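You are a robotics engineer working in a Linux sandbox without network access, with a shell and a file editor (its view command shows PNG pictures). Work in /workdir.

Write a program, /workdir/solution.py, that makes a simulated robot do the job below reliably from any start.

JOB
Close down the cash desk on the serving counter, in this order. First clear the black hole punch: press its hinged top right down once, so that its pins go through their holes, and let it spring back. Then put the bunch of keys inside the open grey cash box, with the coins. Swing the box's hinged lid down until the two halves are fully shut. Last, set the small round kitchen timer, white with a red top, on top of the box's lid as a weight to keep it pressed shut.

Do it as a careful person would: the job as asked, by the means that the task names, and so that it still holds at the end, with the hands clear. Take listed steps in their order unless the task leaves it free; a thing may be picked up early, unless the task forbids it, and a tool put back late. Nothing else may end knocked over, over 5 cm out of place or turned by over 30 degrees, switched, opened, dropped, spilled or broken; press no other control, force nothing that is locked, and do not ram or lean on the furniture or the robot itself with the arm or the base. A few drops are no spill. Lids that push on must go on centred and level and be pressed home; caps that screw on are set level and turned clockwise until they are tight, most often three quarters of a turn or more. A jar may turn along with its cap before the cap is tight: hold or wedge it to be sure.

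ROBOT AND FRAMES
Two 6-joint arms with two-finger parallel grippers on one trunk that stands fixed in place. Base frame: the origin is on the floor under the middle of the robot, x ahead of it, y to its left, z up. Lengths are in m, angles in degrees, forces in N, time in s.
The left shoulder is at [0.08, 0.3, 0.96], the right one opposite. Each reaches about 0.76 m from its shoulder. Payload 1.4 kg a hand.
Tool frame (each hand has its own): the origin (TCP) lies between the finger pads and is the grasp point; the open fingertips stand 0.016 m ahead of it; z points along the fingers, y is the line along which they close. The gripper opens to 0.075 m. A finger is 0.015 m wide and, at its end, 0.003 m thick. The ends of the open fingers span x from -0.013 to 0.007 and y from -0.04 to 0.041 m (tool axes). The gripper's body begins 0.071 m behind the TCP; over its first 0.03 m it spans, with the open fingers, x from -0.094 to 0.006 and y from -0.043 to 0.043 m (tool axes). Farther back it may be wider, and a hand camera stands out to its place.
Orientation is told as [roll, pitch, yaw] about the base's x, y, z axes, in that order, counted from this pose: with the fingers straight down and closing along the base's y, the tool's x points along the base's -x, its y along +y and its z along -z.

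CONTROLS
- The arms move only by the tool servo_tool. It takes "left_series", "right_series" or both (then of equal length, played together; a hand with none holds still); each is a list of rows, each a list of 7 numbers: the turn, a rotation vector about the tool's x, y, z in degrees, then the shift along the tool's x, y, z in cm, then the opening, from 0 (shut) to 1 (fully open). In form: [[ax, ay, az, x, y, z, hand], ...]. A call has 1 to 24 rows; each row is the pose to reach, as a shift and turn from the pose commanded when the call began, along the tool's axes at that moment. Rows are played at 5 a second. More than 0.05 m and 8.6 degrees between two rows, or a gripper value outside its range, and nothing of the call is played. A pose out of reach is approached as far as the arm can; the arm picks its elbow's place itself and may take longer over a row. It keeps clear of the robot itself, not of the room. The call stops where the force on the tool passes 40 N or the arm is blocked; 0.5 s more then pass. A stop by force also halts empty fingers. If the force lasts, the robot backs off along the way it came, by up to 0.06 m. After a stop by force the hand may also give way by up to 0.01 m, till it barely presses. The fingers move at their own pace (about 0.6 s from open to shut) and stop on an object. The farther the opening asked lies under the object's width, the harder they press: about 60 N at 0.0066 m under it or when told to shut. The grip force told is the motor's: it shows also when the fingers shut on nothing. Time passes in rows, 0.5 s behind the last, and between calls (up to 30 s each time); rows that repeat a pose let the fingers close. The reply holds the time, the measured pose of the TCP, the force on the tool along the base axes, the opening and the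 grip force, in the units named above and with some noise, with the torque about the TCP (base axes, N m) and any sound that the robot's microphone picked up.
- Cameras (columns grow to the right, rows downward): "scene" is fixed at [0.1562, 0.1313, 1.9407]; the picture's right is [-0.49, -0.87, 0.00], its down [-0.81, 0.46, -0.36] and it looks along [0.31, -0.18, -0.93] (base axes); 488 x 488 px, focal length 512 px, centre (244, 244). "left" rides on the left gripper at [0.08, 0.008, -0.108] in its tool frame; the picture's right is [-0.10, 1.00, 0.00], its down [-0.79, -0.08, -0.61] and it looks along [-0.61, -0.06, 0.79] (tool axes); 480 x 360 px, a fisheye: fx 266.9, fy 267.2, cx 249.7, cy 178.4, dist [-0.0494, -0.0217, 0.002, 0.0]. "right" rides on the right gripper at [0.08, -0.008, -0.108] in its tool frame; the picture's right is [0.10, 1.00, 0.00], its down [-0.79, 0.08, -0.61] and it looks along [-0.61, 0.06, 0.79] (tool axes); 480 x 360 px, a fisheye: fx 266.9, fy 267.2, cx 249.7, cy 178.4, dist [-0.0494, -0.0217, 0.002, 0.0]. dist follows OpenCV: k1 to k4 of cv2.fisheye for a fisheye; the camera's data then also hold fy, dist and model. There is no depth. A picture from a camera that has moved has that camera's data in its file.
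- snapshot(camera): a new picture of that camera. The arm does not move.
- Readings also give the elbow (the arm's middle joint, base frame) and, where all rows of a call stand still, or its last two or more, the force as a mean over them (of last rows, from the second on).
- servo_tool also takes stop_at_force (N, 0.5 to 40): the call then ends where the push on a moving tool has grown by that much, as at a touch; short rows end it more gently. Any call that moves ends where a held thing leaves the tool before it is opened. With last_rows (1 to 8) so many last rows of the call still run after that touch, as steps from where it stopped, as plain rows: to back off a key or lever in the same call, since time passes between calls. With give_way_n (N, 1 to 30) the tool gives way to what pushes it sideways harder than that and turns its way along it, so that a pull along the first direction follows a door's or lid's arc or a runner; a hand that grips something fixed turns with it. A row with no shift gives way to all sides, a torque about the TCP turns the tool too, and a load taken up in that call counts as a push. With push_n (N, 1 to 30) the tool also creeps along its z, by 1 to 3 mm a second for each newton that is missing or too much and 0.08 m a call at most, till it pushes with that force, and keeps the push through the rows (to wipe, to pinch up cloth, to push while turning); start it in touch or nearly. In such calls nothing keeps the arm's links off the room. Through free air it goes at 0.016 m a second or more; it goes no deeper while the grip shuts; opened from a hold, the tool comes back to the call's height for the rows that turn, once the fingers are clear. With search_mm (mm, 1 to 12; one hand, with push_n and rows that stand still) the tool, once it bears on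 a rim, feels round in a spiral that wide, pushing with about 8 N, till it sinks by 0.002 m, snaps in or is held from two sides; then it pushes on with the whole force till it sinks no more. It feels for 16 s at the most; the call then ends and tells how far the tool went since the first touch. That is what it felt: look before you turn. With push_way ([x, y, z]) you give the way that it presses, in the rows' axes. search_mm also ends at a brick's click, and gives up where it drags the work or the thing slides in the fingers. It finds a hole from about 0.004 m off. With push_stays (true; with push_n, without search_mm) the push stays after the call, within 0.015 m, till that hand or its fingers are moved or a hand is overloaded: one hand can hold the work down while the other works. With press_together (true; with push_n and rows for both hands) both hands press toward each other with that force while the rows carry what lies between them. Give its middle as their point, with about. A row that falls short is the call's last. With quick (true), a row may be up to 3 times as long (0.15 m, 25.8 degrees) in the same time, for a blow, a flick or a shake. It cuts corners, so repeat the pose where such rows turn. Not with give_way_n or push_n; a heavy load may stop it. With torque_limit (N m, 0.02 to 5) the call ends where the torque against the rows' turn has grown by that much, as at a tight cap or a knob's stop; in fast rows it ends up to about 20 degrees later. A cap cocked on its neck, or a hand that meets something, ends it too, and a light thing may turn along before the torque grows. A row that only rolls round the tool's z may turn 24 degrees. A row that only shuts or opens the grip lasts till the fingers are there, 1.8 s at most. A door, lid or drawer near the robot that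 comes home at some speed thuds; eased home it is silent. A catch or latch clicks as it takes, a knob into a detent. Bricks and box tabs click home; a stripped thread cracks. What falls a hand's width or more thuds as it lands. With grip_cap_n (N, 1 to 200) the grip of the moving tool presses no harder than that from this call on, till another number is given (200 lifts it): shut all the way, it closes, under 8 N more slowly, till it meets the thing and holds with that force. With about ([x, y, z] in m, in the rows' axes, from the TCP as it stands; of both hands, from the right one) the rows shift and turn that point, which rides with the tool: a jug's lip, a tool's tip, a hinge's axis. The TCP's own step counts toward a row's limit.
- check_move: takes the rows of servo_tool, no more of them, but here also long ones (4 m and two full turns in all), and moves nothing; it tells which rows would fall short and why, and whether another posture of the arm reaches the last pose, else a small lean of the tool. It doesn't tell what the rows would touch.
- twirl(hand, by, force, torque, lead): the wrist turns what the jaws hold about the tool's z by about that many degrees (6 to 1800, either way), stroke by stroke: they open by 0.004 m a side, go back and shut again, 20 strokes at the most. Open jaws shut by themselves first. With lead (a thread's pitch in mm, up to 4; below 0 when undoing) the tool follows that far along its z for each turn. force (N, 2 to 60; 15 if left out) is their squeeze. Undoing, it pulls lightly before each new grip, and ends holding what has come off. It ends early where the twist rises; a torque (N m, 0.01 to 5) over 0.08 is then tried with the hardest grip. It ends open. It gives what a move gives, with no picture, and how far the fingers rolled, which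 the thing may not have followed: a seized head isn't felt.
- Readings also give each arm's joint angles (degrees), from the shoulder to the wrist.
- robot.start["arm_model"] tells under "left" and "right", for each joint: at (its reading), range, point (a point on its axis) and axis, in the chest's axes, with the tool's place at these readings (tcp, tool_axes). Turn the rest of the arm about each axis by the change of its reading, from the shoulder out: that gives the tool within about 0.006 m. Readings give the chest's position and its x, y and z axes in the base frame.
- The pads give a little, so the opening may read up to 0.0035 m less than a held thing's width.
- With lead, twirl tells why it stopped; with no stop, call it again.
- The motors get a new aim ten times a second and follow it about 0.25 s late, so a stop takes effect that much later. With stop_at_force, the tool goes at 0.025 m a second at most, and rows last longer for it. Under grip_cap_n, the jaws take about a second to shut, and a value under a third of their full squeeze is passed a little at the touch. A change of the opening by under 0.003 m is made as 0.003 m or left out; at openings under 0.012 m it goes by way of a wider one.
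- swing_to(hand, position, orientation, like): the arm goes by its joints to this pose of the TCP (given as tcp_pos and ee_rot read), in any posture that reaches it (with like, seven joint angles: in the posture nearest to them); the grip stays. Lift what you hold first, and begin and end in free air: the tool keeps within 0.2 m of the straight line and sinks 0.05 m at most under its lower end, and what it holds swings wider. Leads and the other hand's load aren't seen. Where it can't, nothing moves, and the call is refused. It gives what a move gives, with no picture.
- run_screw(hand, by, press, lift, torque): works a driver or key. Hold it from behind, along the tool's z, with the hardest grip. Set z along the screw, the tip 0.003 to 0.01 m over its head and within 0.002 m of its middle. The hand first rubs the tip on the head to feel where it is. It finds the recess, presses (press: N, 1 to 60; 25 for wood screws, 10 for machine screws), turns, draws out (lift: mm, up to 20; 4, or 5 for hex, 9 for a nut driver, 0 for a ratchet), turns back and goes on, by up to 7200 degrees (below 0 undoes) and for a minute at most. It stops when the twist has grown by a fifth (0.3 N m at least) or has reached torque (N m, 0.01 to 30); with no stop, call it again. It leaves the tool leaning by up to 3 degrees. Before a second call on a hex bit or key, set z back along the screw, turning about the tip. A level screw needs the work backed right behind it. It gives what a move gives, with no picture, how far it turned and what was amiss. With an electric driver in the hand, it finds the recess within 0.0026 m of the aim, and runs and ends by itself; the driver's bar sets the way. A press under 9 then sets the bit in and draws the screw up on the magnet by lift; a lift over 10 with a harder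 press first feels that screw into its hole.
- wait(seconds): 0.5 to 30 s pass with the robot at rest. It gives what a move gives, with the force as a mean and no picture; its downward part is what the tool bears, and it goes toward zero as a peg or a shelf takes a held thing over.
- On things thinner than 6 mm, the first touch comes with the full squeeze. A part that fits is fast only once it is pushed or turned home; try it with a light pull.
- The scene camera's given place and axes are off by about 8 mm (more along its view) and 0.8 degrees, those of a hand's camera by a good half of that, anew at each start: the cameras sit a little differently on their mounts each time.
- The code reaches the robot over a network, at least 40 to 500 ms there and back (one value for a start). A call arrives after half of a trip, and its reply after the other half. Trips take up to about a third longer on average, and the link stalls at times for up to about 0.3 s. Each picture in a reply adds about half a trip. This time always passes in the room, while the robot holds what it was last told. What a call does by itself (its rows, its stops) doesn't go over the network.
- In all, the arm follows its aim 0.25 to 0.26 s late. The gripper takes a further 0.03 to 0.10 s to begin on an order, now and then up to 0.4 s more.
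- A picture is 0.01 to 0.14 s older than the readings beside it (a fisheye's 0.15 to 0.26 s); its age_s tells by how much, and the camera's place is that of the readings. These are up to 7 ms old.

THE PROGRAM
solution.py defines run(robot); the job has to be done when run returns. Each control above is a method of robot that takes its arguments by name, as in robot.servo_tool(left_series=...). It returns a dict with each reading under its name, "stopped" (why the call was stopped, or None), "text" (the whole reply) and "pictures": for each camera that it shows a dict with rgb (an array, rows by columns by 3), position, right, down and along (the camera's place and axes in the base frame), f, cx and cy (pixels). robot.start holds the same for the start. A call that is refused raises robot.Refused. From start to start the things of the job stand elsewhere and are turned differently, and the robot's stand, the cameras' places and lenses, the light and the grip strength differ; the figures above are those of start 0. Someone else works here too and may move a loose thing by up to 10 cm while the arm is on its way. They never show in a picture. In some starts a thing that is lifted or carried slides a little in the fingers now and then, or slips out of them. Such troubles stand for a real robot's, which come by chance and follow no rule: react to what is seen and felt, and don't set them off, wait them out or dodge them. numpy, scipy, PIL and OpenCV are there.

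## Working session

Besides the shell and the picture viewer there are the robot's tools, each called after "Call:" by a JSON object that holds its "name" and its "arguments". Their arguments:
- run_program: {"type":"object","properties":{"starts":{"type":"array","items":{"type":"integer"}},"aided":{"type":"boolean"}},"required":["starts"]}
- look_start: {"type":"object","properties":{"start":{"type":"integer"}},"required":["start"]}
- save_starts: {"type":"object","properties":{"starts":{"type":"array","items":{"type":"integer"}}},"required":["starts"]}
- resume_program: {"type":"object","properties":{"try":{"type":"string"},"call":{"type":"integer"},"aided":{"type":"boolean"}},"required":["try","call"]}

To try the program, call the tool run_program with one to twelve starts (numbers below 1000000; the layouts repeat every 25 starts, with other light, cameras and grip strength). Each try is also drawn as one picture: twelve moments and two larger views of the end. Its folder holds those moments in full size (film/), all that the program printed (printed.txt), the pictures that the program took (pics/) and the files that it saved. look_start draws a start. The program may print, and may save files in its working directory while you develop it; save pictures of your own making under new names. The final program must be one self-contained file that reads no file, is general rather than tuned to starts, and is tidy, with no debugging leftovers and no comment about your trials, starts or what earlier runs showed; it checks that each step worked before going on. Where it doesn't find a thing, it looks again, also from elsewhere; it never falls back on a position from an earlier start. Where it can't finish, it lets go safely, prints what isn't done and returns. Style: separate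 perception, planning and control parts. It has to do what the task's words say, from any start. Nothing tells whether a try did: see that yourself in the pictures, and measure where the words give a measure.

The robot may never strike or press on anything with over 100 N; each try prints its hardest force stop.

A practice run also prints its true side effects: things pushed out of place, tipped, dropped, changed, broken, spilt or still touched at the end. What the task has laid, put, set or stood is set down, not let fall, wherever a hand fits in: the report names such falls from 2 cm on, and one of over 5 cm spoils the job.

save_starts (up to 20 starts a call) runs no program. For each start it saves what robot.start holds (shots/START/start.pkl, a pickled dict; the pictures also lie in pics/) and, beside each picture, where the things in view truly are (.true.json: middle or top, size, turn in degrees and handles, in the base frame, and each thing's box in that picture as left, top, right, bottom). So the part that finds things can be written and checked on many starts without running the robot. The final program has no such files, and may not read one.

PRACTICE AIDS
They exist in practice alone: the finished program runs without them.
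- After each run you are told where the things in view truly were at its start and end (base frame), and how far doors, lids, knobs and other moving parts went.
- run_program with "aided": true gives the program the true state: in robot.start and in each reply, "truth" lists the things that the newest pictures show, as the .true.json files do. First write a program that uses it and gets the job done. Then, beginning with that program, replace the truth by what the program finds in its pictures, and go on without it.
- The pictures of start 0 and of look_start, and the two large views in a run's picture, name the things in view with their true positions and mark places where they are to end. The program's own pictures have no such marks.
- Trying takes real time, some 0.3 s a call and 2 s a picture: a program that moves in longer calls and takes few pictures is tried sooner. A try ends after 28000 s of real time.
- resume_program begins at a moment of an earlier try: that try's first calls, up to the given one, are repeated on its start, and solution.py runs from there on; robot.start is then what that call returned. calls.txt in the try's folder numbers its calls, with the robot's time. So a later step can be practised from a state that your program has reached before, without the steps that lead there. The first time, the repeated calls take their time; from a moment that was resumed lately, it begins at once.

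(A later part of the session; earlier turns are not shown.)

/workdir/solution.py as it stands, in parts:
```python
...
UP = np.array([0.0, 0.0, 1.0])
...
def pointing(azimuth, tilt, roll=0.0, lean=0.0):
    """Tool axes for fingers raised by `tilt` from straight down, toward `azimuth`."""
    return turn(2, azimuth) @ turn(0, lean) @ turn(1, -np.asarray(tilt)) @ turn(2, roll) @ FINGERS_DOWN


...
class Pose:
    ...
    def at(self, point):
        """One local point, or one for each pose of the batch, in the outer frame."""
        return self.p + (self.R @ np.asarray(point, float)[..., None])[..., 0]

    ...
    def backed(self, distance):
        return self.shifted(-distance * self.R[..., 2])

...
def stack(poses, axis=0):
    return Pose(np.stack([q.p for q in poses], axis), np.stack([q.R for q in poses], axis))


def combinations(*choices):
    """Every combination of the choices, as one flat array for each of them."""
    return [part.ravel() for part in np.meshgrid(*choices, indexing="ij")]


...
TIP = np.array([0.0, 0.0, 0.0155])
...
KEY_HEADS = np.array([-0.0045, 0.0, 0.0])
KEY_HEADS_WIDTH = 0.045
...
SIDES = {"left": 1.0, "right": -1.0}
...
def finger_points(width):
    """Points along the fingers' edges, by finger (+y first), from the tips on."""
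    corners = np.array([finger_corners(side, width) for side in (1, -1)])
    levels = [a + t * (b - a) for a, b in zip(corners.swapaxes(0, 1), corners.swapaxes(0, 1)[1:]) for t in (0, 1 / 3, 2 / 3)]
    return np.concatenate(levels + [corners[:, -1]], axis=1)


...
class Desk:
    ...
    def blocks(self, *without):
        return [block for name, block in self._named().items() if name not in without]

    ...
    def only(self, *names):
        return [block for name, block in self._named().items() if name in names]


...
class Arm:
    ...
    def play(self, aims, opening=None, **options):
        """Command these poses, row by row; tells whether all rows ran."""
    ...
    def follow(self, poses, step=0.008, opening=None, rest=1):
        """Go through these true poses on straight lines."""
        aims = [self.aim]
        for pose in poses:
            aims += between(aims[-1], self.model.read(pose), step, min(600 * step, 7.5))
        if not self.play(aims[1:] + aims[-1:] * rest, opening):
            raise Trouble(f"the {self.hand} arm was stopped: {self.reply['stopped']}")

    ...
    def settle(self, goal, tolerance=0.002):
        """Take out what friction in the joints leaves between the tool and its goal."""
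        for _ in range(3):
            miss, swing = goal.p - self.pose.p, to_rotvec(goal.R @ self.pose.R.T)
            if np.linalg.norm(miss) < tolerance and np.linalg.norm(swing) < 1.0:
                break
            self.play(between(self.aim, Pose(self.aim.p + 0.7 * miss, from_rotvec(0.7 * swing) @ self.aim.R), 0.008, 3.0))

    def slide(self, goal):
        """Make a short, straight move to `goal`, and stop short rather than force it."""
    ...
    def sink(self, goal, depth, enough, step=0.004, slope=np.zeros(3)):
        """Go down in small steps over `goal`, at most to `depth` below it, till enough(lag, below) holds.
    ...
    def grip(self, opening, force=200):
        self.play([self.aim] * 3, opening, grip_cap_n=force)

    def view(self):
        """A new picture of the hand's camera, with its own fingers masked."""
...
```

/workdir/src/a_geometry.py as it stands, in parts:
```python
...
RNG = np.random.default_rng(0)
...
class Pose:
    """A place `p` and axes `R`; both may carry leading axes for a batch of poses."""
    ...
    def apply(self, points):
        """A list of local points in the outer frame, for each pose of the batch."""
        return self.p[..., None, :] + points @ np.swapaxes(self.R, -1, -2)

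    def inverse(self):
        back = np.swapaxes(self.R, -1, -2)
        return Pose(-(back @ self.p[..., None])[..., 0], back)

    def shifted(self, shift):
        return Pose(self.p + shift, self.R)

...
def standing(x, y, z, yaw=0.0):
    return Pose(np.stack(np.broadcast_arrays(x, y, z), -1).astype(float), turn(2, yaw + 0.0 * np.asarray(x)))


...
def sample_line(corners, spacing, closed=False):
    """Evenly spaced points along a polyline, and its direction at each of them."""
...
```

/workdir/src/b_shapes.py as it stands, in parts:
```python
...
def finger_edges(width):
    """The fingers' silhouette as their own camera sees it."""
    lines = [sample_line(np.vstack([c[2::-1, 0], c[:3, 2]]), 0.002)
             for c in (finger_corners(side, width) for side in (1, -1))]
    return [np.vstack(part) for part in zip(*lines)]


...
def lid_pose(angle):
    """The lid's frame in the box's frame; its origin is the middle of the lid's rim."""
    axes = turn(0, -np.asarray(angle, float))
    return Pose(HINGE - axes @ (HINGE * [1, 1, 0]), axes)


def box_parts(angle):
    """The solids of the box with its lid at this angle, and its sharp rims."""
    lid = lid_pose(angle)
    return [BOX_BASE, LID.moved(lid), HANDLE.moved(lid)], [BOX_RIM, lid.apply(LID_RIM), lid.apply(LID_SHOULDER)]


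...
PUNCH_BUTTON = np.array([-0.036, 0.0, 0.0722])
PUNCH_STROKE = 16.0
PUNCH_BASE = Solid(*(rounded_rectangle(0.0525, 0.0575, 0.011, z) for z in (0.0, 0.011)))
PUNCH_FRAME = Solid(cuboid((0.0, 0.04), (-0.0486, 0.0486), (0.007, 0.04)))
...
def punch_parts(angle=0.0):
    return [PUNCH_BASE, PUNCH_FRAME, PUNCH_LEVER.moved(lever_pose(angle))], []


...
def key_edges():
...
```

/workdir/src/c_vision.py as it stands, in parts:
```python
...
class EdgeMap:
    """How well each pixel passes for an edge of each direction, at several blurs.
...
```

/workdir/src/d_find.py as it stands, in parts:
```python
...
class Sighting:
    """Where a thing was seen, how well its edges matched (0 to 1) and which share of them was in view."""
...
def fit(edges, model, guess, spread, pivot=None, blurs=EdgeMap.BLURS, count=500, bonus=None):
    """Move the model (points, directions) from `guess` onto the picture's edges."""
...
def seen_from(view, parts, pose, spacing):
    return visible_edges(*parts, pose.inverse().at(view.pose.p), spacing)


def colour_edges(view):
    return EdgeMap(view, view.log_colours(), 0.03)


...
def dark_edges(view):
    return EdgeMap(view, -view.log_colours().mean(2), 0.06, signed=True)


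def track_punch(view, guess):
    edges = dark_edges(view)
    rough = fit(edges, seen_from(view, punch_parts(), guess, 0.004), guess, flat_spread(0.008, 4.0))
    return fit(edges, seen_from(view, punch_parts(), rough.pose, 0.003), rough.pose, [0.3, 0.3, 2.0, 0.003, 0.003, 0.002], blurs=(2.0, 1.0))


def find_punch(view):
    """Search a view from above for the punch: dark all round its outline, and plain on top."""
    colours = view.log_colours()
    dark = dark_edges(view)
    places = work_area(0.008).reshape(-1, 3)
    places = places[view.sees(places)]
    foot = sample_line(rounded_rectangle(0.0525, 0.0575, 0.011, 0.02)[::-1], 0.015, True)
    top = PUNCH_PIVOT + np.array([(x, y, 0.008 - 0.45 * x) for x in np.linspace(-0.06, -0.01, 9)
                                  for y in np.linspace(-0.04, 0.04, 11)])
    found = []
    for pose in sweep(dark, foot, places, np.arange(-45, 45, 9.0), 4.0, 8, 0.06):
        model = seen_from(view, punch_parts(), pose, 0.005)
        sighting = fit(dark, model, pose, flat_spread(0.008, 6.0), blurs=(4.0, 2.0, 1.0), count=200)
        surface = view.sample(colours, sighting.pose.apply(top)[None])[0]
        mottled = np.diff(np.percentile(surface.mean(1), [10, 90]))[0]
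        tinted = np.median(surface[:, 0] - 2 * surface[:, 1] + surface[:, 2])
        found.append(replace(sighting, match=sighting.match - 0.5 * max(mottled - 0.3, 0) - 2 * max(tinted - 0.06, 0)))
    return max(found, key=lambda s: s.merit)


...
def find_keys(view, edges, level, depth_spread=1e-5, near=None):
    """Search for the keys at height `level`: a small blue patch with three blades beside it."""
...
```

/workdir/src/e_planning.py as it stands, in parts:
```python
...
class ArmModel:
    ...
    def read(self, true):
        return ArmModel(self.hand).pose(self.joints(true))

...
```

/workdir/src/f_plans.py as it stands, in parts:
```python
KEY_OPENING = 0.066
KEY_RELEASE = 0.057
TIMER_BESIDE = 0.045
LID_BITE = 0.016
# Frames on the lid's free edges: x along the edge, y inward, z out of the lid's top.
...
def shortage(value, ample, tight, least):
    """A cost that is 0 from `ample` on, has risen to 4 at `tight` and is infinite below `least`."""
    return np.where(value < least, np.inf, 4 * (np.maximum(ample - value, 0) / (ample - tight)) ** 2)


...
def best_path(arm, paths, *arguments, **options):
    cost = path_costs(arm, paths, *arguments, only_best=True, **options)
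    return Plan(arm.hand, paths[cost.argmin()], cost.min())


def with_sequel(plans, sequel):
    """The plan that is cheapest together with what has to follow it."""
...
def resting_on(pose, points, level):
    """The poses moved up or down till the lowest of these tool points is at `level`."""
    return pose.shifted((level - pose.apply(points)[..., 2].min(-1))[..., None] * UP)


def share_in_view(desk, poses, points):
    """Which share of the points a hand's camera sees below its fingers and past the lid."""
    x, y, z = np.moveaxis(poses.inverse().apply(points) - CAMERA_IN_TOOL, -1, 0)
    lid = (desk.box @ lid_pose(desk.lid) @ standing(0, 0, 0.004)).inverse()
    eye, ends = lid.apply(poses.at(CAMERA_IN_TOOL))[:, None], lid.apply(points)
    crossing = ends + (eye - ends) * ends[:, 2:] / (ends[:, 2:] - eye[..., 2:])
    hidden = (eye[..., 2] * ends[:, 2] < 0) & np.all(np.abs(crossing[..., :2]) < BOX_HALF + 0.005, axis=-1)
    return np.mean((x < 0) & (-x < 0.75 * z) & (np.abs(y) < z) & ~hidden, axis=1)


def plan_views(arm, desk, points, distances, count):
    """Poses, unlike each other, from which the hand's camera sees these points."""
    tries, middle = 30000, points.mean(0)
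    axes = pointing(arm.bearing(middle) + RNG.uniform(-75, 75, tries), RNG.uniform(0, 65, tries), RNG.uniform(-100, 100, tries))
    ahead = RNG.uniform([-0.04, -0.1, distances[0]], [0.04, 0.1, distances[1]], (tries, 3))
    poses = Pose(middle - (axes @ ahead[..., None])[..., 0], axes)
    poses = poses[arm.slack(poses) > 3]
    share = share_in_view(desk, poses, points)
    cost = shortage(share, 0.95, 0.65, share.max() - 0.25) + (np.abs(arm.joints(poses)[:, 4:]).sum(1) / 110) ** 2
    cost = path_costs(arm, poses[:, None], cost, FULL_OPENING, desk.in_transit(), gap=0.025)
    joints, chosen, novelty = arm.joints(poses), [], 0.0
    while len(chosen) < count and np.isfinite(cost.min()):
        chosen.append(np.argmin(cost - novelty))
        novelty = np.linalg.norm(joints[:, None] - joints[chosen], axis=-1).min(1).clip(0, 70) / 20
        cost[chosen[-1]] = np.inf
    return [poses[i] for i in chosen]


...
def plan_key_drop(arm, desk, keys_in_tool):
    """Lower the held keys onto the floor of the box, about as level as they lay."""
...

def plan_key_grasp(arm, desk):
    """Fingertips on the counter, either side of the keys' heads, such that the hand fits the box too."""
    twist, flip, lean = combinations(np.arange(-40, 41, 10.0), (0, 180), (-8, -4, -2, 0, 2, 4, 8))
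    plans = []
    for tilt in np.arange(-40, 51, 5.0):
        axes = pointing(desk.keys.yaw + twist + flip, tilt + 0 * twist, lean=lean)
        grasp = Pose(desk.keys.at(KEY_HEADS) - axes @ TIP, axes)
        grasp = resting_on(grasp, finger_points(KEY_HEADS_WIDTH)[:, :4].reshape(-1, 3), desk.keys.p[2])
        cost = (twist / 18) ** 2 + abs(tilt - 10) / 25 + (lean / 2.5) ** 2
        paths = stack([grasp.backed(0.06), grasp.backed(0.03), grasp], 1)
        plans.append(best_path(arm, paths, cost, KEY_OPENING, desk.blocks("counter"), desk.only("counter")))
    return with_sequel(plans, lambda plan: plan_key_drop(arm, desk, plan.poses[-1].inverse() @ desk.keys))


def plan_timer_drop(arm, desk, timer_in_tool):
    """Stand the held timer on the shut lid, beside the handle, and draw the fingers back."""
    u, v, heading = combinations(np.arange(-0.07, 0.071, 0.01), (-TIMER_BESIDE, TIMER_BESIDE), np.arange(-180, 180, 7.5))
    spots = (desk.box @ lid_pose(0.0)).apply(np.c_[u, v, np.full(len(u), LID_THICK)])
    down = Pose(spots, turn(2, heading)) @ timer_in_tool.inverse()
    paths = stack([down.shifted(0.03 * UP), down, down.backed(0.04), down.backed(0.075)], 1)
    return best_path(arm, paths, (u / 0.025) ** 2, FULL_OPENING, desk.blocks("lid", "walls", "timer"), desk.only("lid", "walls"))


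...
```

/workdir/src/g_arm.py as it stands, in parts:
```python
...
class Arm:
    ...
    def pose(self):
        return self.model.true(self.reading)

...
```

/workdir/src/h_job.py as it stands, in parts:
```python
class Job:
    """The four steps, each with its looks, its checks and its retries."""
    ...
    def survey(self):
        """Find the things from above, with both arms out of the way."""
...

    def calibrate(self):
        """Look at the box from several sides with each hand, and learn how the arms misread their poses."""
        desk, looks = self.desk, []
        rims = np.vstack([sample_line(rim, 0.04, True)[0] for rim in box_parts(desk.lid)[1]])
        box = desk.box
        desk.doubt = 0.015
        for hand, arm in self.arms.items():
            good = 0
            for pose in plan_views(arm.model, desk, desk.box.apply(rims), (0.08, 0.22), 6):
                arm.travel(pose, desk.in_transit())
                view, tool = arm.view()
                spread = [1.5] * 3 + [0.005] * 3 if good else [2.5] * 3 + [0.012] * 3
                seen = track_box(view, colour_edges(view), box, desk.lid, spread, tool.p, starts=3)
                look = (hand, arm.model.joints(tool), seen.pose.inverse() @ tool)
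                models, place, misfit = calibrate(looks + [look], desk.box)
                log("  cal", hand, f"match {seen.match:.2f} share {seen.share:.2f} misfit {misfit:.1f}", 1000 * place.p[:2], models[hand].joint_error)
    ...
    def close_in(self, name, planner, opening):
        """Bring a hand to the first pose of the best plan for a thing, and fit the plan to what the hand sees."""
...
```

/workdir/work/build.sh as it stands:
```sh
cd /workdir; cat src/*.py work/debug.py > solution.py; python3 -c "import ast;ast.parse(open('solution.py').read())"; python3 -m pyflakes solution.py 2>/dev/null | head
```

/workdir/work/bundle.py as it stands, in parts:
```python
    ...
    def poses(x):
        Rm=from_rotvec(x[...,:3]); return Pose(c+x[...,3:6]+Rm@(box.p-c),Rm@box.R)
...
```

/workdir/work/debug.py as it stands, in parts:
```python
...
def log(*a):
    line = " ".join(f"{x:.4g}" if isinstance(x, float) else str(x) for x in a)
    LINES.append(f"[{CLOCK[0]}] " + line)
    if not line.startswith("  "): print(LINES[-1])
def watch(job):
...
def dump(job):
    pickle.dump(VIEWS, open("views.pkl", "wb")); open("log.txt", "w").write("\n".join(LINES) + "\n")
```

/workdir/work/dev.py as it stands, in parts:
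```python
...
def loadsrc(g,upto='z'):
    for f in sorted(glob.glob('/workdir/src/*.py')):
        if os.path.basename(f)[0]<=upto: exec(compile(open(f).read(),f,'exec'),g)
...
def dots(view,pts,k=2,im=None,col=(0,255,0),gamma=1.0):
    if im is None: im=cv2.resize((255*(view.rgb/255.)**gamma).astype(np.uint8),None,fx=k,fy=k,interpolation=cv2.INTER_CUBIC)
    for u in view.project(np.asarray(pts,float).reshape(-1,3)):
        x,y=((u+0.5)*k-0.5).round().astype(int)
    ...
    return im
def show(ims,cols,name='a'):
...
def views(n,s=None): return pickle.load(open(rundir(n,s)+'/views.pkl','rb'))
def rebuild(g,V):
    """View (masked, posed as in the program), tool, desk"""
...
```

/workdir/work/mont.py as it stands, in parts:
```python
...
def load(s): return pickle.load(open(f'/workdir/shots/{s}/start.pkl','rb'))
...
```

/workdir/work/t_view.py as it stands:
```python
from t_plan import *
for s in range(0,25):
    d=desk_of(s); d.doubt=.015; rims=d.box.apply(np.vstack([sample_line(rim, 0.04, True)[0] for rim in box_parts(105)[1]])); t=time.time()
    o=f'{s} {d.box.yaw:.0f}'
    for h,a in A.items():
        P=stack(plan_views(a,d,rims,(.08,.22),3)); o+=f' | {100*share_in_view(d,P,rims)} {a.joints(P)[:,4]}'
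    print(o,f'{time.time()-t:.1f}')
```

View /workdir/work/a.png

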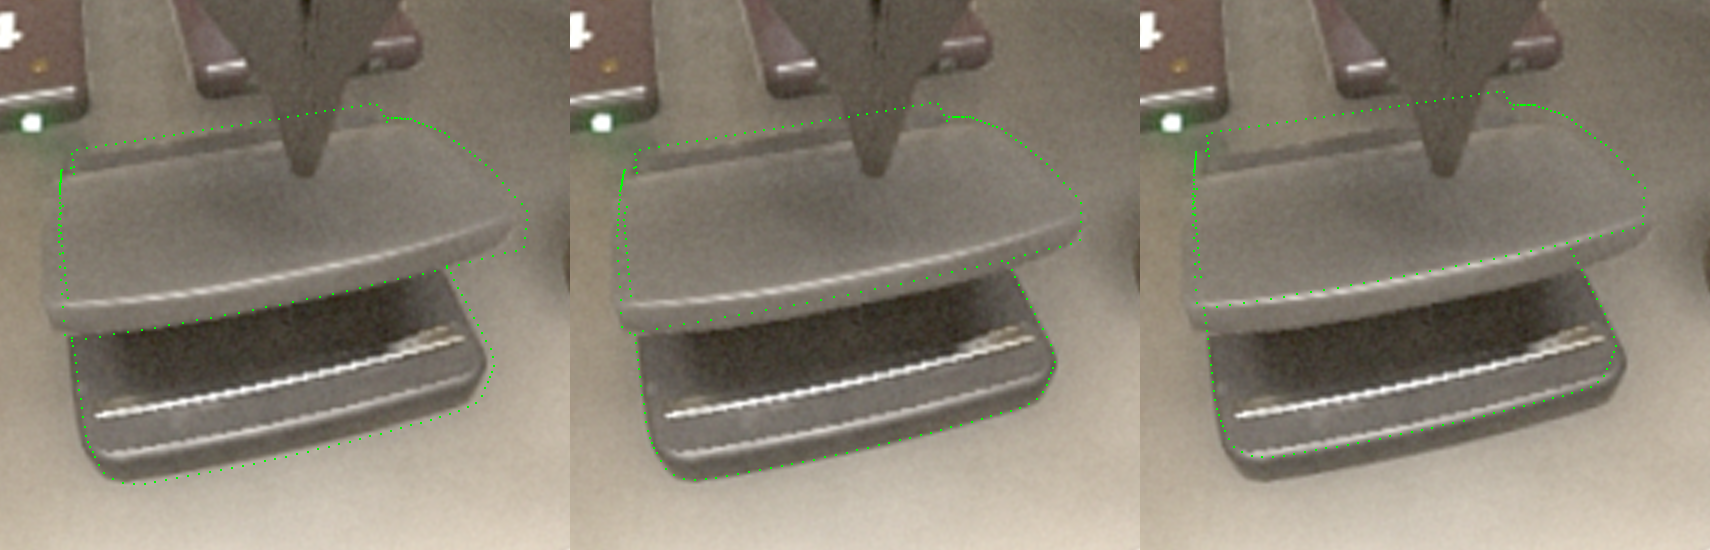

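```bash
cd /workdir/work; export OMP_NUM_THREADS=1; python3 - <<'E'
p='/workdir/src/d_find.py'; s=open(p).read()
a=s.index('def track_punch'); b=s.index('def find_punch')
s=s[:a]+'''def track_punch(view, guess):
    """Fit the punch near where it is believed to be, by its dark base and the dark gap under its raised lever."""
    edges = dark_edges(view)
    sighting = Sighting(guess)
    for spread, blurs in (([0.3, 0.3, 4.0, 0.008, 0.008, 0.002], EdgeMap.BLURS), ([0.5, 0.5, 2.0, 0.003, 0.003, 0.003], (2.0, 1.0))):
        outline = seen_from(view, punch_parts(), sighting.pose, 0.003)
        low = outline[0][:, 2] < 0.012
        model = [np.vstack([part[low], lip]) for part, lip in zip(outline, sample_line(PUNCH_LIP, 0.003))]
        sighting = fit(edges, model, sighting.pose, spread, blurs=blurs)
    return sighting


'''+s[b:]
open(p,'w').write(s)
p='/workdir/src/b_shapes.py'; s=open(p).read()
s=s.replace('''PUNCH_STROKE = 16.0
''','''PUNCH_LIP = np.array([[-0.045, 0.045, 0.0613], [-0.045, -0.045, 0.0613]])
PUNCH_STROKE = 16.0
''')
open(p,'w').write(s)
p='/workdir/src/f_plans.py'; s=open(p).read()
s=s.replace('''    lid = (desk.box @ lid_pose(desk.lid) @ standing(0, 0, 0.004)).inverse()''','''    lid = (desk.box @ lid_pose(desk.lid)).inverse()''')
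s=s.replace('''(eye[..., 2] * ends[:, 2] < 0) & np.all''','''(eye[..., 2] * ends[:, 2] < -1e-6) & np.all''')
s=s.replace('''shortage(share, 0.95, 0.65, share.max() - 0.25)''','''shortage(share, 0.95, 0.65, 0.4)''')
open(p,'w').write(s)
p='/workdir/src/h_job.py'; s=open(p).read()
s=s.replace('for rim in box_parts(desk.lid)[1]])','for rim in box_parts(desk.lid)[1][:2]])')
open(p,'w').write(s)
E
sed -i 's/box_parts(105)\[1\]\]/box_parts(105)[1][:2]]/' t_view.py; python3 t_view.py
python3 - <<'E'
from dev import *; loadsrc(globals(),'f')
V,g=pickle.load(open('punchview.pkl','rb')); g=Pose(*g); v,t,d=rebuild(globals(),V)
for k in range(8):
    o=RNG.normal(size=3)*[.012,.012,0]; s=track_punch(v,g.shifted(o)); print((1000*o).round(),(1000*(s.pose.p-g.p)).round(),round(s.match,2),round(s.share,2))
E
```

```text
0 -93 | [92. 92. 80.] [ -7. -41. -12.] | [90. 90. 90.] [-6. 25. 29.] 0.7
1 -125 | [85. 90. 80.] [-17. -44.   2.] | [100.  90. 100.] [-10.   5.  35.] 0.7
2 101 | [100.  90.  95.] [-25. -48. -52.] | [62. 52. 55.] [ 5. 52. -2.] 0.4
3 -176 | [88. 80. 78.] [-34.  -2. -26.] | [ 95.  92. 100.] [-29.   7.   1.] 0.6
4 -96 | [88. 90. 90.] [ -2. -17. -30.] | [90. 95. 88.] [ 18. -39.  34.] 0.5
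5 7 | [78. 68. 75.] [17.  5.  1.] | [92. 92. 92.] [ 7. -4. 54.] 0.7
6 4 | [82. 65. 72.] [ 7.  2. 22.] | [98. 90. 95.] [10. 39.  3.] 0.6
7 20 | [78. 50. 45.] [  2. -22.   1.] | [98. 92. 92.] [ 2.  9. 50.] 0.5
8 174 | [95. 88. 82.] [  4. -38.  -3.] | [ 92. 100.  85.] [-18. -10. -42.] 0.6
9 62 | [72. 50. 48.] [-15.   5.   4.] | [ 98. 100. 100.] [20. 48. 63.] 0.4
10 -169 | [85. 78. 78.] [-19. -11.  -2.] | [90. 88. 90.] [-11. -15.  -2.] 0.8
11 61 | [50. 50. 52.] [  9. -46.  -6.] | [95. 90. 98.] [17. 46. 58.] 0.4
12 43 | [50. 50. 50.] [  4. -19. -29.] | [100.  90. 100.] [32. 30. 12.] 0.4
13 -86 | [ 92.  88. 100.] [  2. -24. -22.] | [92. 82. 80.] [ 11.  13. -39.] 0.6
14 96 | [92. 85. 95.] [-31. -48. -55.] | [72. 75. 65.] [ 5. 49. 22.] 0.3
15 85 | [85. 78. 82.] [-47. -46. -46.] | [75. 72. 70.] [56. -0.  9.] 0.3
16 -94 | [92. 95. 85.] [ -0. -26.   2.] | [90. 98. 92.] [ 0. 34. 37.] 0.5
17 4 | [72. 65. 60.] [ 2. 15. -6.] | [ 95.  98. 100.] [ 15.   4. -33.] 0.5
18 10 | [55. 62. 50.] [ -0.   3. -57.] | [95. 92. 95.] [24.  4. -1.] 0.5
19 -176 | [92. 82. 88.] [-19. -59.  -7.] | [ 92. 100.  88.] [-20.  -8. -22.] 0.6
20 -137 | [88. 82. 85.] [-31.   1. -30.] | [95. 90. 82.] [-23.  18. -22.] 0.6
21 8 | [82. 78. 78.] [26.  5. 10.] | [92. 92. 95.] [-5.  8. 46.] 0.5
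22 -86 | [95. 92. 85.] [  1.  -1. -11.] | [95. 88. 92.] [ 23. -23.  52.] 0.4
23 17 | [80. 62. 50.] [ -2.  -7. -36.] | [95. 92. 95.] [-1.  5. 46.] 0.5
24 21 | [65. 50. 48.] [10. -6.  2.] | [ 92.  95. 100.] [ 7. 21. -4.] 0.5
[ 2. -2.  0.] [ 2.  2. -0.] 0.58 1.0
[ 8. 20. -0.] [ 2.  2. -0.] 0.59 1.0
[29. -4.  0.] [2. 2. 0.] 0.59 1.0
[ 8. -4.  0.] [ 2.  2. -1.] 0.57 1.0
[-9.  5. -0.] [ 2.  2. -0.] 0.59 1.0
[-6. -6. -0.] [2. 2. 0.] 0.55 1.0
[ 1. -1. -0.] [ 2.  2. -0.] 0.59 1.0
[-19. -12.   0.] [ 2.  2. -0.] 0.58 1.0
```

```bash
cd /workdir; sh work/build.sh
```

```text
(no output)
```

Call:
{"name": "run_program", "arguments": {"starts": [5], "aided": true}}

```text
start 5: the program crashed; ended at 159 s after 68 calls; force stops 1, the hardest at 40 N; side effects: none; picture: runs/009_start5/film.png
truly, at the start (base frame, m): hole punch lever middle [0.51, 0.21, 0.938], turned to -0.0 degrees (shut 0.0, open 16.0); bunch of keys middle [0.468, -0.442, 0.883], turned -13.0 degrees; cash box top [0.509, -0.09, 0.884], turned 7.0 degrees; cash box lid middle [0.493, 0.039, 1.014], turned to 105.0 degrees (shut 0.0, open 105.0); kitchen timer middle [0.491, 0.08, 0.897], turned 83.0 degrees; coin middle [0.44, -0.129, 0.885], turned 111.0 degrees; hole punch middle [0.52, 0.21, 0.899], turned -90.0 degrees; coin middle [0.431, -0.08, 0.885], turned -49.0 degrees; coin middle [0.489, -0.119, 0.885], turned 71.0 degrees; coin middle [0.48, -0.07, 0.885], turned -89.0 degrees; cash box middle [0.509, -0.09, 0.906], turned 7.0 degrees; dial middle [0.491, 0.08, 0.928], turned to 0.0 degrees (shut 0.0, open 355.0); coin middle [0.538, -0.11, 0.885], turned 31.0 degrees; coin middle [0.529, -0.061, 0.885], turned -129.0 degrees; coin middle [0.587, -0.1, 0.885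], turned -9.0 degrees; guest pager middle [0.67, 0.3, 0.89], turned -90.0 degrees
truly, at the end (base frame, m): hole punch lever middle [0.51, 0.21, 0.938], turned to -0.0 degrees (shut 0.0, open 16.0); bunch of keys middle [0.462, -0.449, 0.883], turned -43.0 degrees; cash box top [0.509, -0.09, 0.884], turned 7.0 degrees; cash box lid middle [0.493, 0.039, 1.014], turned to 105.0 degrees (shut 0.0, open 105.0); kitchen timer middle [0.491, 0.08, 0.897], turned 83.0 degrees; card reader cancel key middle [0.64, -0.461, 0.905], slid to -0.0 (shut 0.0, open 0.002); card reader enter key middle [0.635, -0.493, 0.905], slid to -0.0 (shut 0.0, open 0.002); card reader five key middle [0.669, -0.483, 0.911], slid to -0.0 (shut 0.0, open 0.002); card reader middle [0.71, -0.49, 0.906], turned -100.0 degrees; coin middle [0.44, -0.129, 0.885], turned 111.0 degrees; coin middle [0.489, -0.119, 0.885], turned 71.0 degrees; coin middle [0.538, -0.11, 0.885], turned 31.0 degrees; cash box middle [0.509, -0.09, 0.906], turned 7.0 degrees; coin middle [0.431, -0.08, 0.885], turned -49.0 degrees; spoons drawer middle [0.592, -0.655, 0.697], slid to 0.0 (shut 0.0, open 0.416); coffee machine switch middle [0.725, -0.208, 0.898], turned to -7.0 degrees (shut -7.0, open 7.0)
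truly, parts that move: hole punch lever turns from 0 (shut) to 16 (open) degrees: -0 at the start, -0 to 16 on the way, -0 at the end; cash box lid turns from 0 (shut) to 105 (open) degrees: 105 at the start, 105 to 105 on the way, 105 at the end; dial turns from 0 (shut) to 355 (open) degrees: 0 at the start, 0 to 0 on the way, 0 at the end; card reader cancel key slides from 0 (shut) to 2 (open) mm: -0 at the start, -0 to -0 on the way, -0 at the end; card reader enter key slides from 0 (shut) to 2 (open) mm: -0 at the start, -0 to -0 on the way, -0 at the end; coffee machine switch turns from -7 (shut) to 7 (open) degrees: -7 at the start, -7 to -7 on the way, -7 at the end; butter lid turns from 0 (shut) to 95 (open) degrees: -0 at the start, -0 to -0 on the way, -0 at the end; card reader five key slides from 0 (shut) to 2 (open) mm: -0 at the start, -0 to -0 on the way, -0 at the end
[0] mount 0.5257
[0] mount 0.5347
[22] clear_punch
[45] heard: thud
[50] stow_keys
[66] STOPPED stopped in row 1 (right hand): the force on the tool passed its limit at 40 N (the readings are from after the stop); the commanded pose is now the measured one
Traceback (most recent call last):
  File "solution.py", line 1401, in run
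    step()
    ~~~~^^
  File "solution.py", line 1336, in stow_keys
    raise Trouble("the fingers missed the keys")
<run_path>.Trouble: the fingers missed the keys
```

```bash
cd /workdir; cat runs/009*/log.txt; cat runs/009*/calls.txt | tail -12; cd work; python3 sheet.py 9 3 600; ls ../runs/009*/pics
```

```text
[0] mount 0.5257
[0] mount 0.5347
[3]   see box [489.3 -94.8 882.9] 7.2 match 0.53 share 1.00
[3]   see punch [499.5 204.  880. ] 0.0 match 0.47 share 1.00
[3]   see timer [471.1  73.7 880. ] 0.0 match 0.68 share 0.45
[3]   see keys [ 451.3 -449.8  880. ] -9.3 match 0.41 share 1.00
[6]   cal left match 0.46 share 0.84 misfit 0.2 [496.6 -95.7] [-0.2 -1.3 -0.6  0.8 -1.9  2.1]
[8]   cal left match 0.53 share 0.71 misfit 1.6 [500.6 -93.8] [-0.1 -1.7  0.8 -0.7 -1.6  1.8]
[10]   cal left match 0.56 share 0.70 misfit 2.2 [504.1 -93.8] [-0.2 -1.1  0.5 -1.3 -1.3  1.9]
[15]   cal right match 0.54 share 0.95 misfit 2.2 [504.8 -89.8] [-0.2 -0.2  0.7  1.2  0.5 -2.1]
[18]   cal right match 0.57 share 0.82 misfit 2.2 [505.5 -90.4] [ 0.1  0.2  0.6  0.9  0.2 -2.3]
[21]   cal right match 0.52 share 0.92 misfit 2.2 [505.1 -90.7] [-0.2 -0.1  0.6  1.2  0.6 -2.2]
[22] clear_punch
[22]   plan punch left cost 1.0 [-12.6  30.2  73.2  63.5   1.4  -1.6]
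[25]   see punch [518.4 206.5 884.2] -0.5 match 0.56 share 1.00
[25]   plan punch left cost 1.1 [-12.7  30.7  71.6  64.5   1.4  -1.6]
[27]   see punch [518.5 206.3 883.4] -0.6 match 0.55 share 1.00
[32]     sink below -13.0 lag 0.0 [-3.1  1.3 -3.1] [-0.2  0.1]
[33]     sink below -4.1 lag -0.8 [ 0.5 -0.9  0.9] [-0.1 -0.5]
[34]     sink below -1.0 lag 4.0 [ 5.7 -2.   4.4] [-1.   0.3]
[35]     sink below -0.5 lag 11.6 [3.5 0.  5.9] [-0.6  1. ]
[36]     sink below 0.6 lag 18.5 [ 3.9 -0.1  9. ] [-0.2  0.4]
[37]     sink below 2.4 lag 24.6 [ 4.1 -1.1 10.7] [-0.4 -0.5]
[38]     sink below 4.3 lag 30.7 [ 1.6 -0.7 12.3] [-0.3 -0.3]
[39]     sink below 6.7 lag 36.3 [ 0.7  0.5 14.2] [-0.4 -0.7]
[40]     sink below 9.4 lag 41.6 [-0.2 -0.1 15.8] [-0.7 -0.4]
[41]     sink below 10.9 lag 48.1 [-3.5  0.7 17.3] [-0.7 -0.5]
[42]     sink below 15.4 lag 51.6 [-3.6  0.8 19.8] [-1.4 -0.2]
[43]     sink below 16.5 lag 58.5 [-2.9  1.6 20.8] [-1.3  0.1]
[44]     sink below 20.2 lag 62.8 [-4.7  1.4 24.4] [-1.8  0.3]
[45] heard: thud
[45]     sink below 23.7 lag 67.3 [-6.3  1.6 25.4] [-2.5  0.1]
[46]     sink below 27.4 lag 71.6 [-5.5  0.8 26.5] [-3.7 -0.2]
[47]     sink below 28.3 lag 78.7 [-7.4  1.6 29.8] [-3.8 -0.2]
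[48]     sink below 29.7 lag 85.3 [-8.   1.4 32.7] [-3.2 -0.2]
[50] stow_keys
[50]   plan keys right cost 0.2 [-19.4  30.6  83.2  49.7   2.   12. ]
[54]   see keys [ 460.  -442.7  879.7] -9.9 match 0.40 share 1.00
[54]   plan keys right cost 0.2 [-19.3  29.1  85.6  48.8   1.8  11.5]
[56]   see keys [ 461.1 -443.   879.3] -9.5 match 0.38 share 1.00
[59]     sink below -13.7 lag 0.0 [-1.   0.6  0.8] [0.7 0.2]
[60]     sink below -8.5 lag -1.2 [-8.   2.9 -2.5] [ 0.3 -0.3]
[61]     sink below -7.4 lag 1.7 [-1.3  0.   0.6] [0.4 0.3]
[62]     sink below -3.2 lag 1.5 [ 0.2 -0.9  2.8] [-1.7  1.1]
[63]     sink below 0.4 lag 1.9 [ 2.6 -1.1  2.1] [-0.5  0.8]
[64]     sink below 0.8 lag 5.5 [ 3.1 -1.7  5. ] [-0.7  0.4]
[65]     sink below 1.1 lag 9.2 [ 3.4 -0.2  6.7] [-0.5  0.5]
[66] STOPPED stopped in row 1 (right hand): the force on the tool passed its limit at 40 N (the readings are from after the stop); the commanded pose is now the measured one
[66]   grip 0.017
[67]   lifted 0
57 146.1 s servo_tool
58 147.6 s servo_tool
59 148.5 s servo_tool
60 149.6 s servo_tool
61 150.6 s servo_tool
62 151.7 s servo_tool
63 152.8 s servo_tool
64 153.9 s servo_tool
65 155.0 s servo_tool
66 156.0 s servo_tool
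67 158.6 s servo_tool
68 158.8 s snapshot
000_left.json
000_left.png
000_right.json
000_right.png
000_scene.json
000_scene.png
004_scene.json
004_scene.png
008_left.json
008_left.png
012_left.json
012_left.png
015_left.json
015_left.png
023_right.json
023_right.png
027_right.json
027_right.png
031_right.json
031_right.png
037_left.json
037_left.png
039_left.json
039_left.png
074_right.json
074_right.png
076_right.json
076_right.png
090_right.json
090_right.png
```

View /workdir/runs/009_start5/film.png

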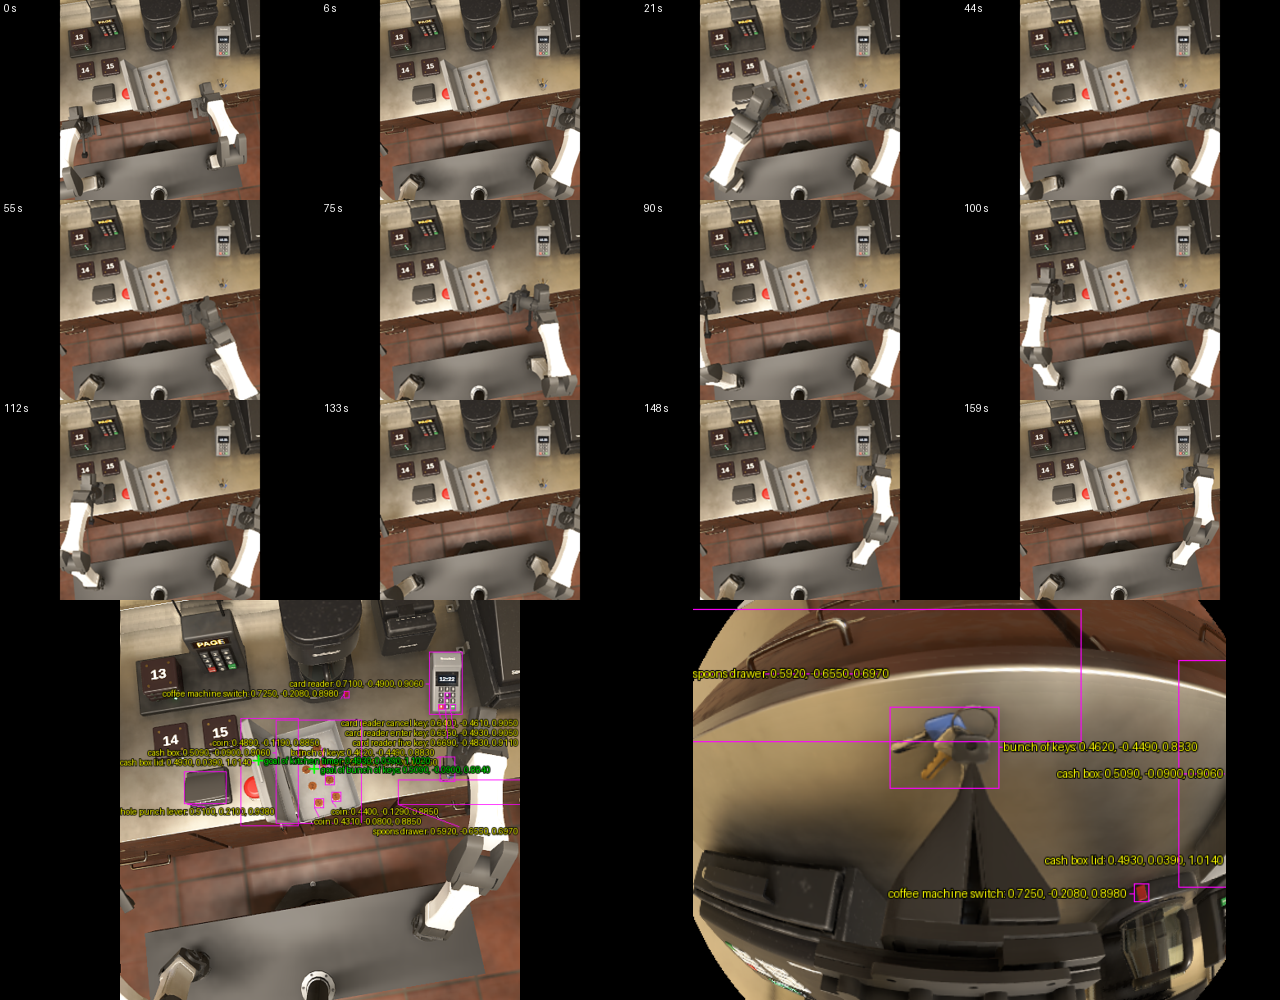

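```bash
cd /workdir/work; ls -l --time-style=full-iso ../runs/009*/pics | awk '{print $7,$9}' | grep png; ls -ld --time-style=full-iso ../runs/007*/* | awk '{print $7,$9}'; cat > t_k.py <<'E'
from dev import *; loadsrc(globals(),'f')
np.set_printoptions(precision=1,suppress=True,linewidth=200)
VV=views(9); ims=[]
for V in VV[-3:]:
    v,t,d=rebuild(globals(),V); s=find_keys(v,colour_edges(v),.88,.001); print(1000*s.pose.p,s.pose.yaw,s.match,1000*t.p)
    im=dots(v,s.pose.apply(key_edges()[0]),5,gamma=.8)
    im=dots(v,t.apply(finger_edges(V['arms']['right']['width'])[0]),5,im,(255,0,0))
    ims.append(im[::-1,::-1][700:1500,800:1650])
show(ims[1:],2)
E
python3 t_k.py
```

```text
00:00:00.000000000 000_left.png
00:00:00.000000000 000_right.png
00:00:00.000000000 000_scene.png
00:00:00.000000000 004_scene.png
00:00:00.000000000 008_left.png
00:00:00.000000000 012_left.png
00:00:00.000000000 015_left.png
00:00:00.000000000 023_right.png
00:00:00.000000000 027_right.png
00:00:00.000000000 031_right.png
00:00:00.000000000 037_left.png
00:00:00.000000000 039_left.png
00:00:00.000000000 074_right.png
00:00:00.000000000 076_right.png
00:00:00.000000000 090_right.png
00:00:00.000000000 ../runs/007_start0/calls.txt
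00:21:42.876609057 ../runs/007_start0/film
00:00:00.000000000 ../runs/007_start0/film.png
00:21:25.982301452 ../runs/007_start0/log.pkl
00:21:01.824691323 ../runs/007_start0/pics
00:21:01.824962363 ../runs/007_start0/printed.txt
00:13:46.275929564 ../runs/007_start0/solution.py
00:00:00.000000000 ../runs/007_start3/calls.txt
00:21:25.928608342 ../runs/007_start3/film
00:00:00.000000000 ../runs/007_start3/film.png
00:21:08.880607623 ../runs/007_start3/log.pkl
00:20:47.094389067 ../runs/007_start3/pics
00:20:47.096606704 ../runs/007_start3/printed.txt
00:13:46.325150849 ../runs/007_start3/solution.py
[ 459.7 -442.6  880.2] -9.809822693498996 0.4067941339726144 [ 440.1 -442.3  955.3]
[ 460.1 -442.8  880.1] -10.493861111563215 0.38325935919234094 [ 437.7 -440.9  950. ]
[ 453.9 -452.4  880.2] -43.3504120785728 0.41222653106639257 [ 432.7 -437.1  939.5]
```

View /workdir/work/a.png

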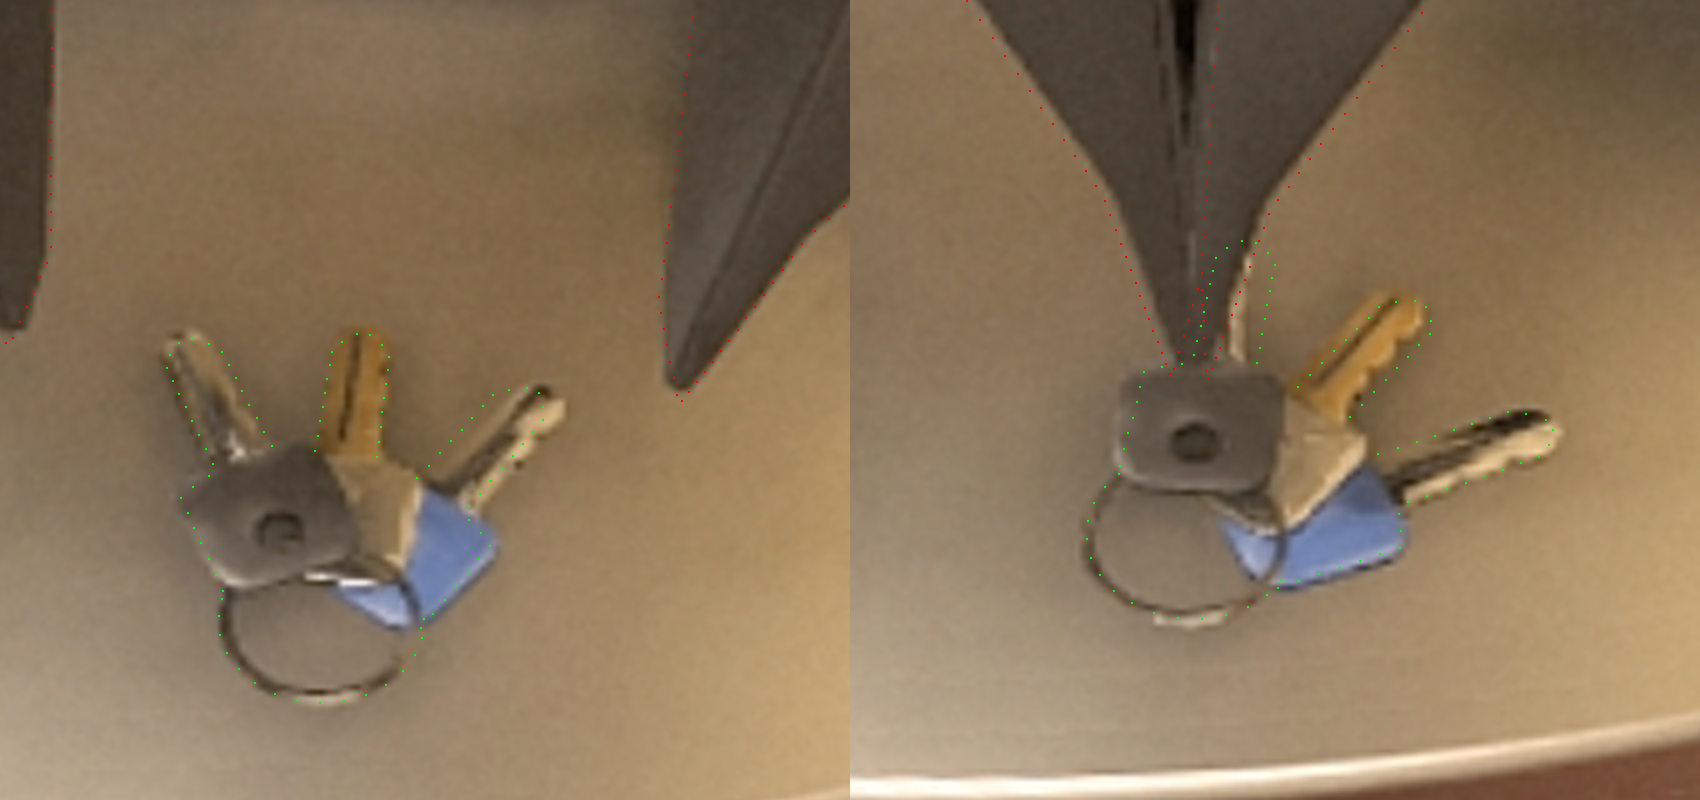

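```bash
cd /workdir; python3 - <<'E'
p='/workdir/src/f_plans.py'; s=open(p).read()
a=s.index('def plan_key_grasp'); b=s.index('def plan_timer_drop')
s=s[:a]+'''def plan_key_grasp(arm, desk):
    """Fingertips either side of the keys' heads, such that the hand fits the box too.

    The hand leans so that the finger beside the lowest head is the one that slides on the counter.
    """
    twist, flip, lean = combinations(np.arange(-40, 41, 10.0), (0, 180), (-1, 0, 2, 4))
    plans = []
    for tilt in np.arange(-40, 51, 5.0):
        axes = pointing(desk.keys.yaw + twist + flip, tilt + 0 * twist, lean=(KEY_LEAN + lean) * np.cos(np.radians(flip)))
        lowest = TIP + [np.clip(0.0007 + 0.0005 * tilt, -0.0035, 0.005), 0, 0]
        grasp = Pose(desk.keys.at(KEY_HEADS) - axes @ lowest, axes)
        grasp = resting_on(grasp, finger_points(KEY_HEADS_WIDTH)[:, :4].reshape(-1, 3), desk.keys.p[2])
        cost = (twist / 18) ** 2 + abs(tilt - 5) / 25 + (lean / 1.5) ** 2
        paths = stack([grasp.backed(0.06), grasp.backed(0.03), grasp], 1)
        plans.append(best_path(arm, paths, cost, KEY_OPENING, desk.blocks("counter"), desk.only("counter")))
    return with_sequel(plans, lambda plan: plan_key_drop(arm, desk, plan.poses[-1].inverse() @ desk.keys))


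'''+s[b:]
s=s.replace("KEY_RELEASE = 0.057\n","KEY_RELEASE = 0.057\nKEY_LEAN = 3.0\n")
open(p,'w').write(s)
p='/workdir/src/h_job.py'; s=open(p).read()
s=s.replace('''    def calibrate(self):''','''    def calibrate(self, hands=SIDES):''').replace('''        for hand, arm in self.arms.items():
            good = 0''','''        for hand in hands:
            arm, good = self.arms[hand], 0''')
open(p,'w').write(s)
E
cat > work/build.sh <<'E'
cd /workdir; cat src/*.py work/debug.py $1 > solution.py; python3 -c "import ast;ast.parse(open('solution.py').read())"; python3 -m pyflakes solution.py 2>/dev/null | head
E
cat > work/x_keys.py <<'E'


def run(robot):
    global KEY_LEAN
    job = Job(robot); watch(job)
    try:
        job.survey(); job.calibrate(["right"])
        for KEY_LEAN, cap, press in ((4, 7, .006), (4, 25, .006), (7, 7, .006), (1, 7, .006), (4, 7, .014), (1, 25, .02)):
            arm, (above, _, grasp) = job.close_in("keys", plan_key_grasp, KEY_OPENING)
            arm.slide(grasp.shifted(0.014 * UP)); arm.settle(grasp.shifted(0.012 * UP))
            arm.sink(grasp, 0.014, lambda lag, below: lag > press, 0.006)
            p0 = arm.pose; aim = arm.aim; f0 = arm.force
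            arm.grip(0.0, cap); arm.play([arm.aim] * 4); w1 = arm.width; f1 = arm.force; p1 = arm.pose
            arm.grip(0.0, 35); w2 = arm.width
            arm.follow([grasp.shifted(0.025 * UP)]); w3 = arm.width
            arm.view()
            log(f"lean {KEY_LEAN} cap {cap} press {press} tilt {np.degrees(np.arccos(-grasp.R[2,2])):.0f} w", 1000 * np.array([w1, w2, w3]), "F", f0, f1, "moved", 1000 * (p0.inverse() @ p1).p, "z", 1000*(p0.p-grasp.p)[2])
            arm.follow([grasp.shifted(0.001 * UP)]); arm.grip(KEY_OPENING); arm.follow([above])
    except Trouble as e: log("trouble", e)
    finally:
        dump(job)
E
sh work/build.sh work/x_keys.py
```

```text
(no output)
```

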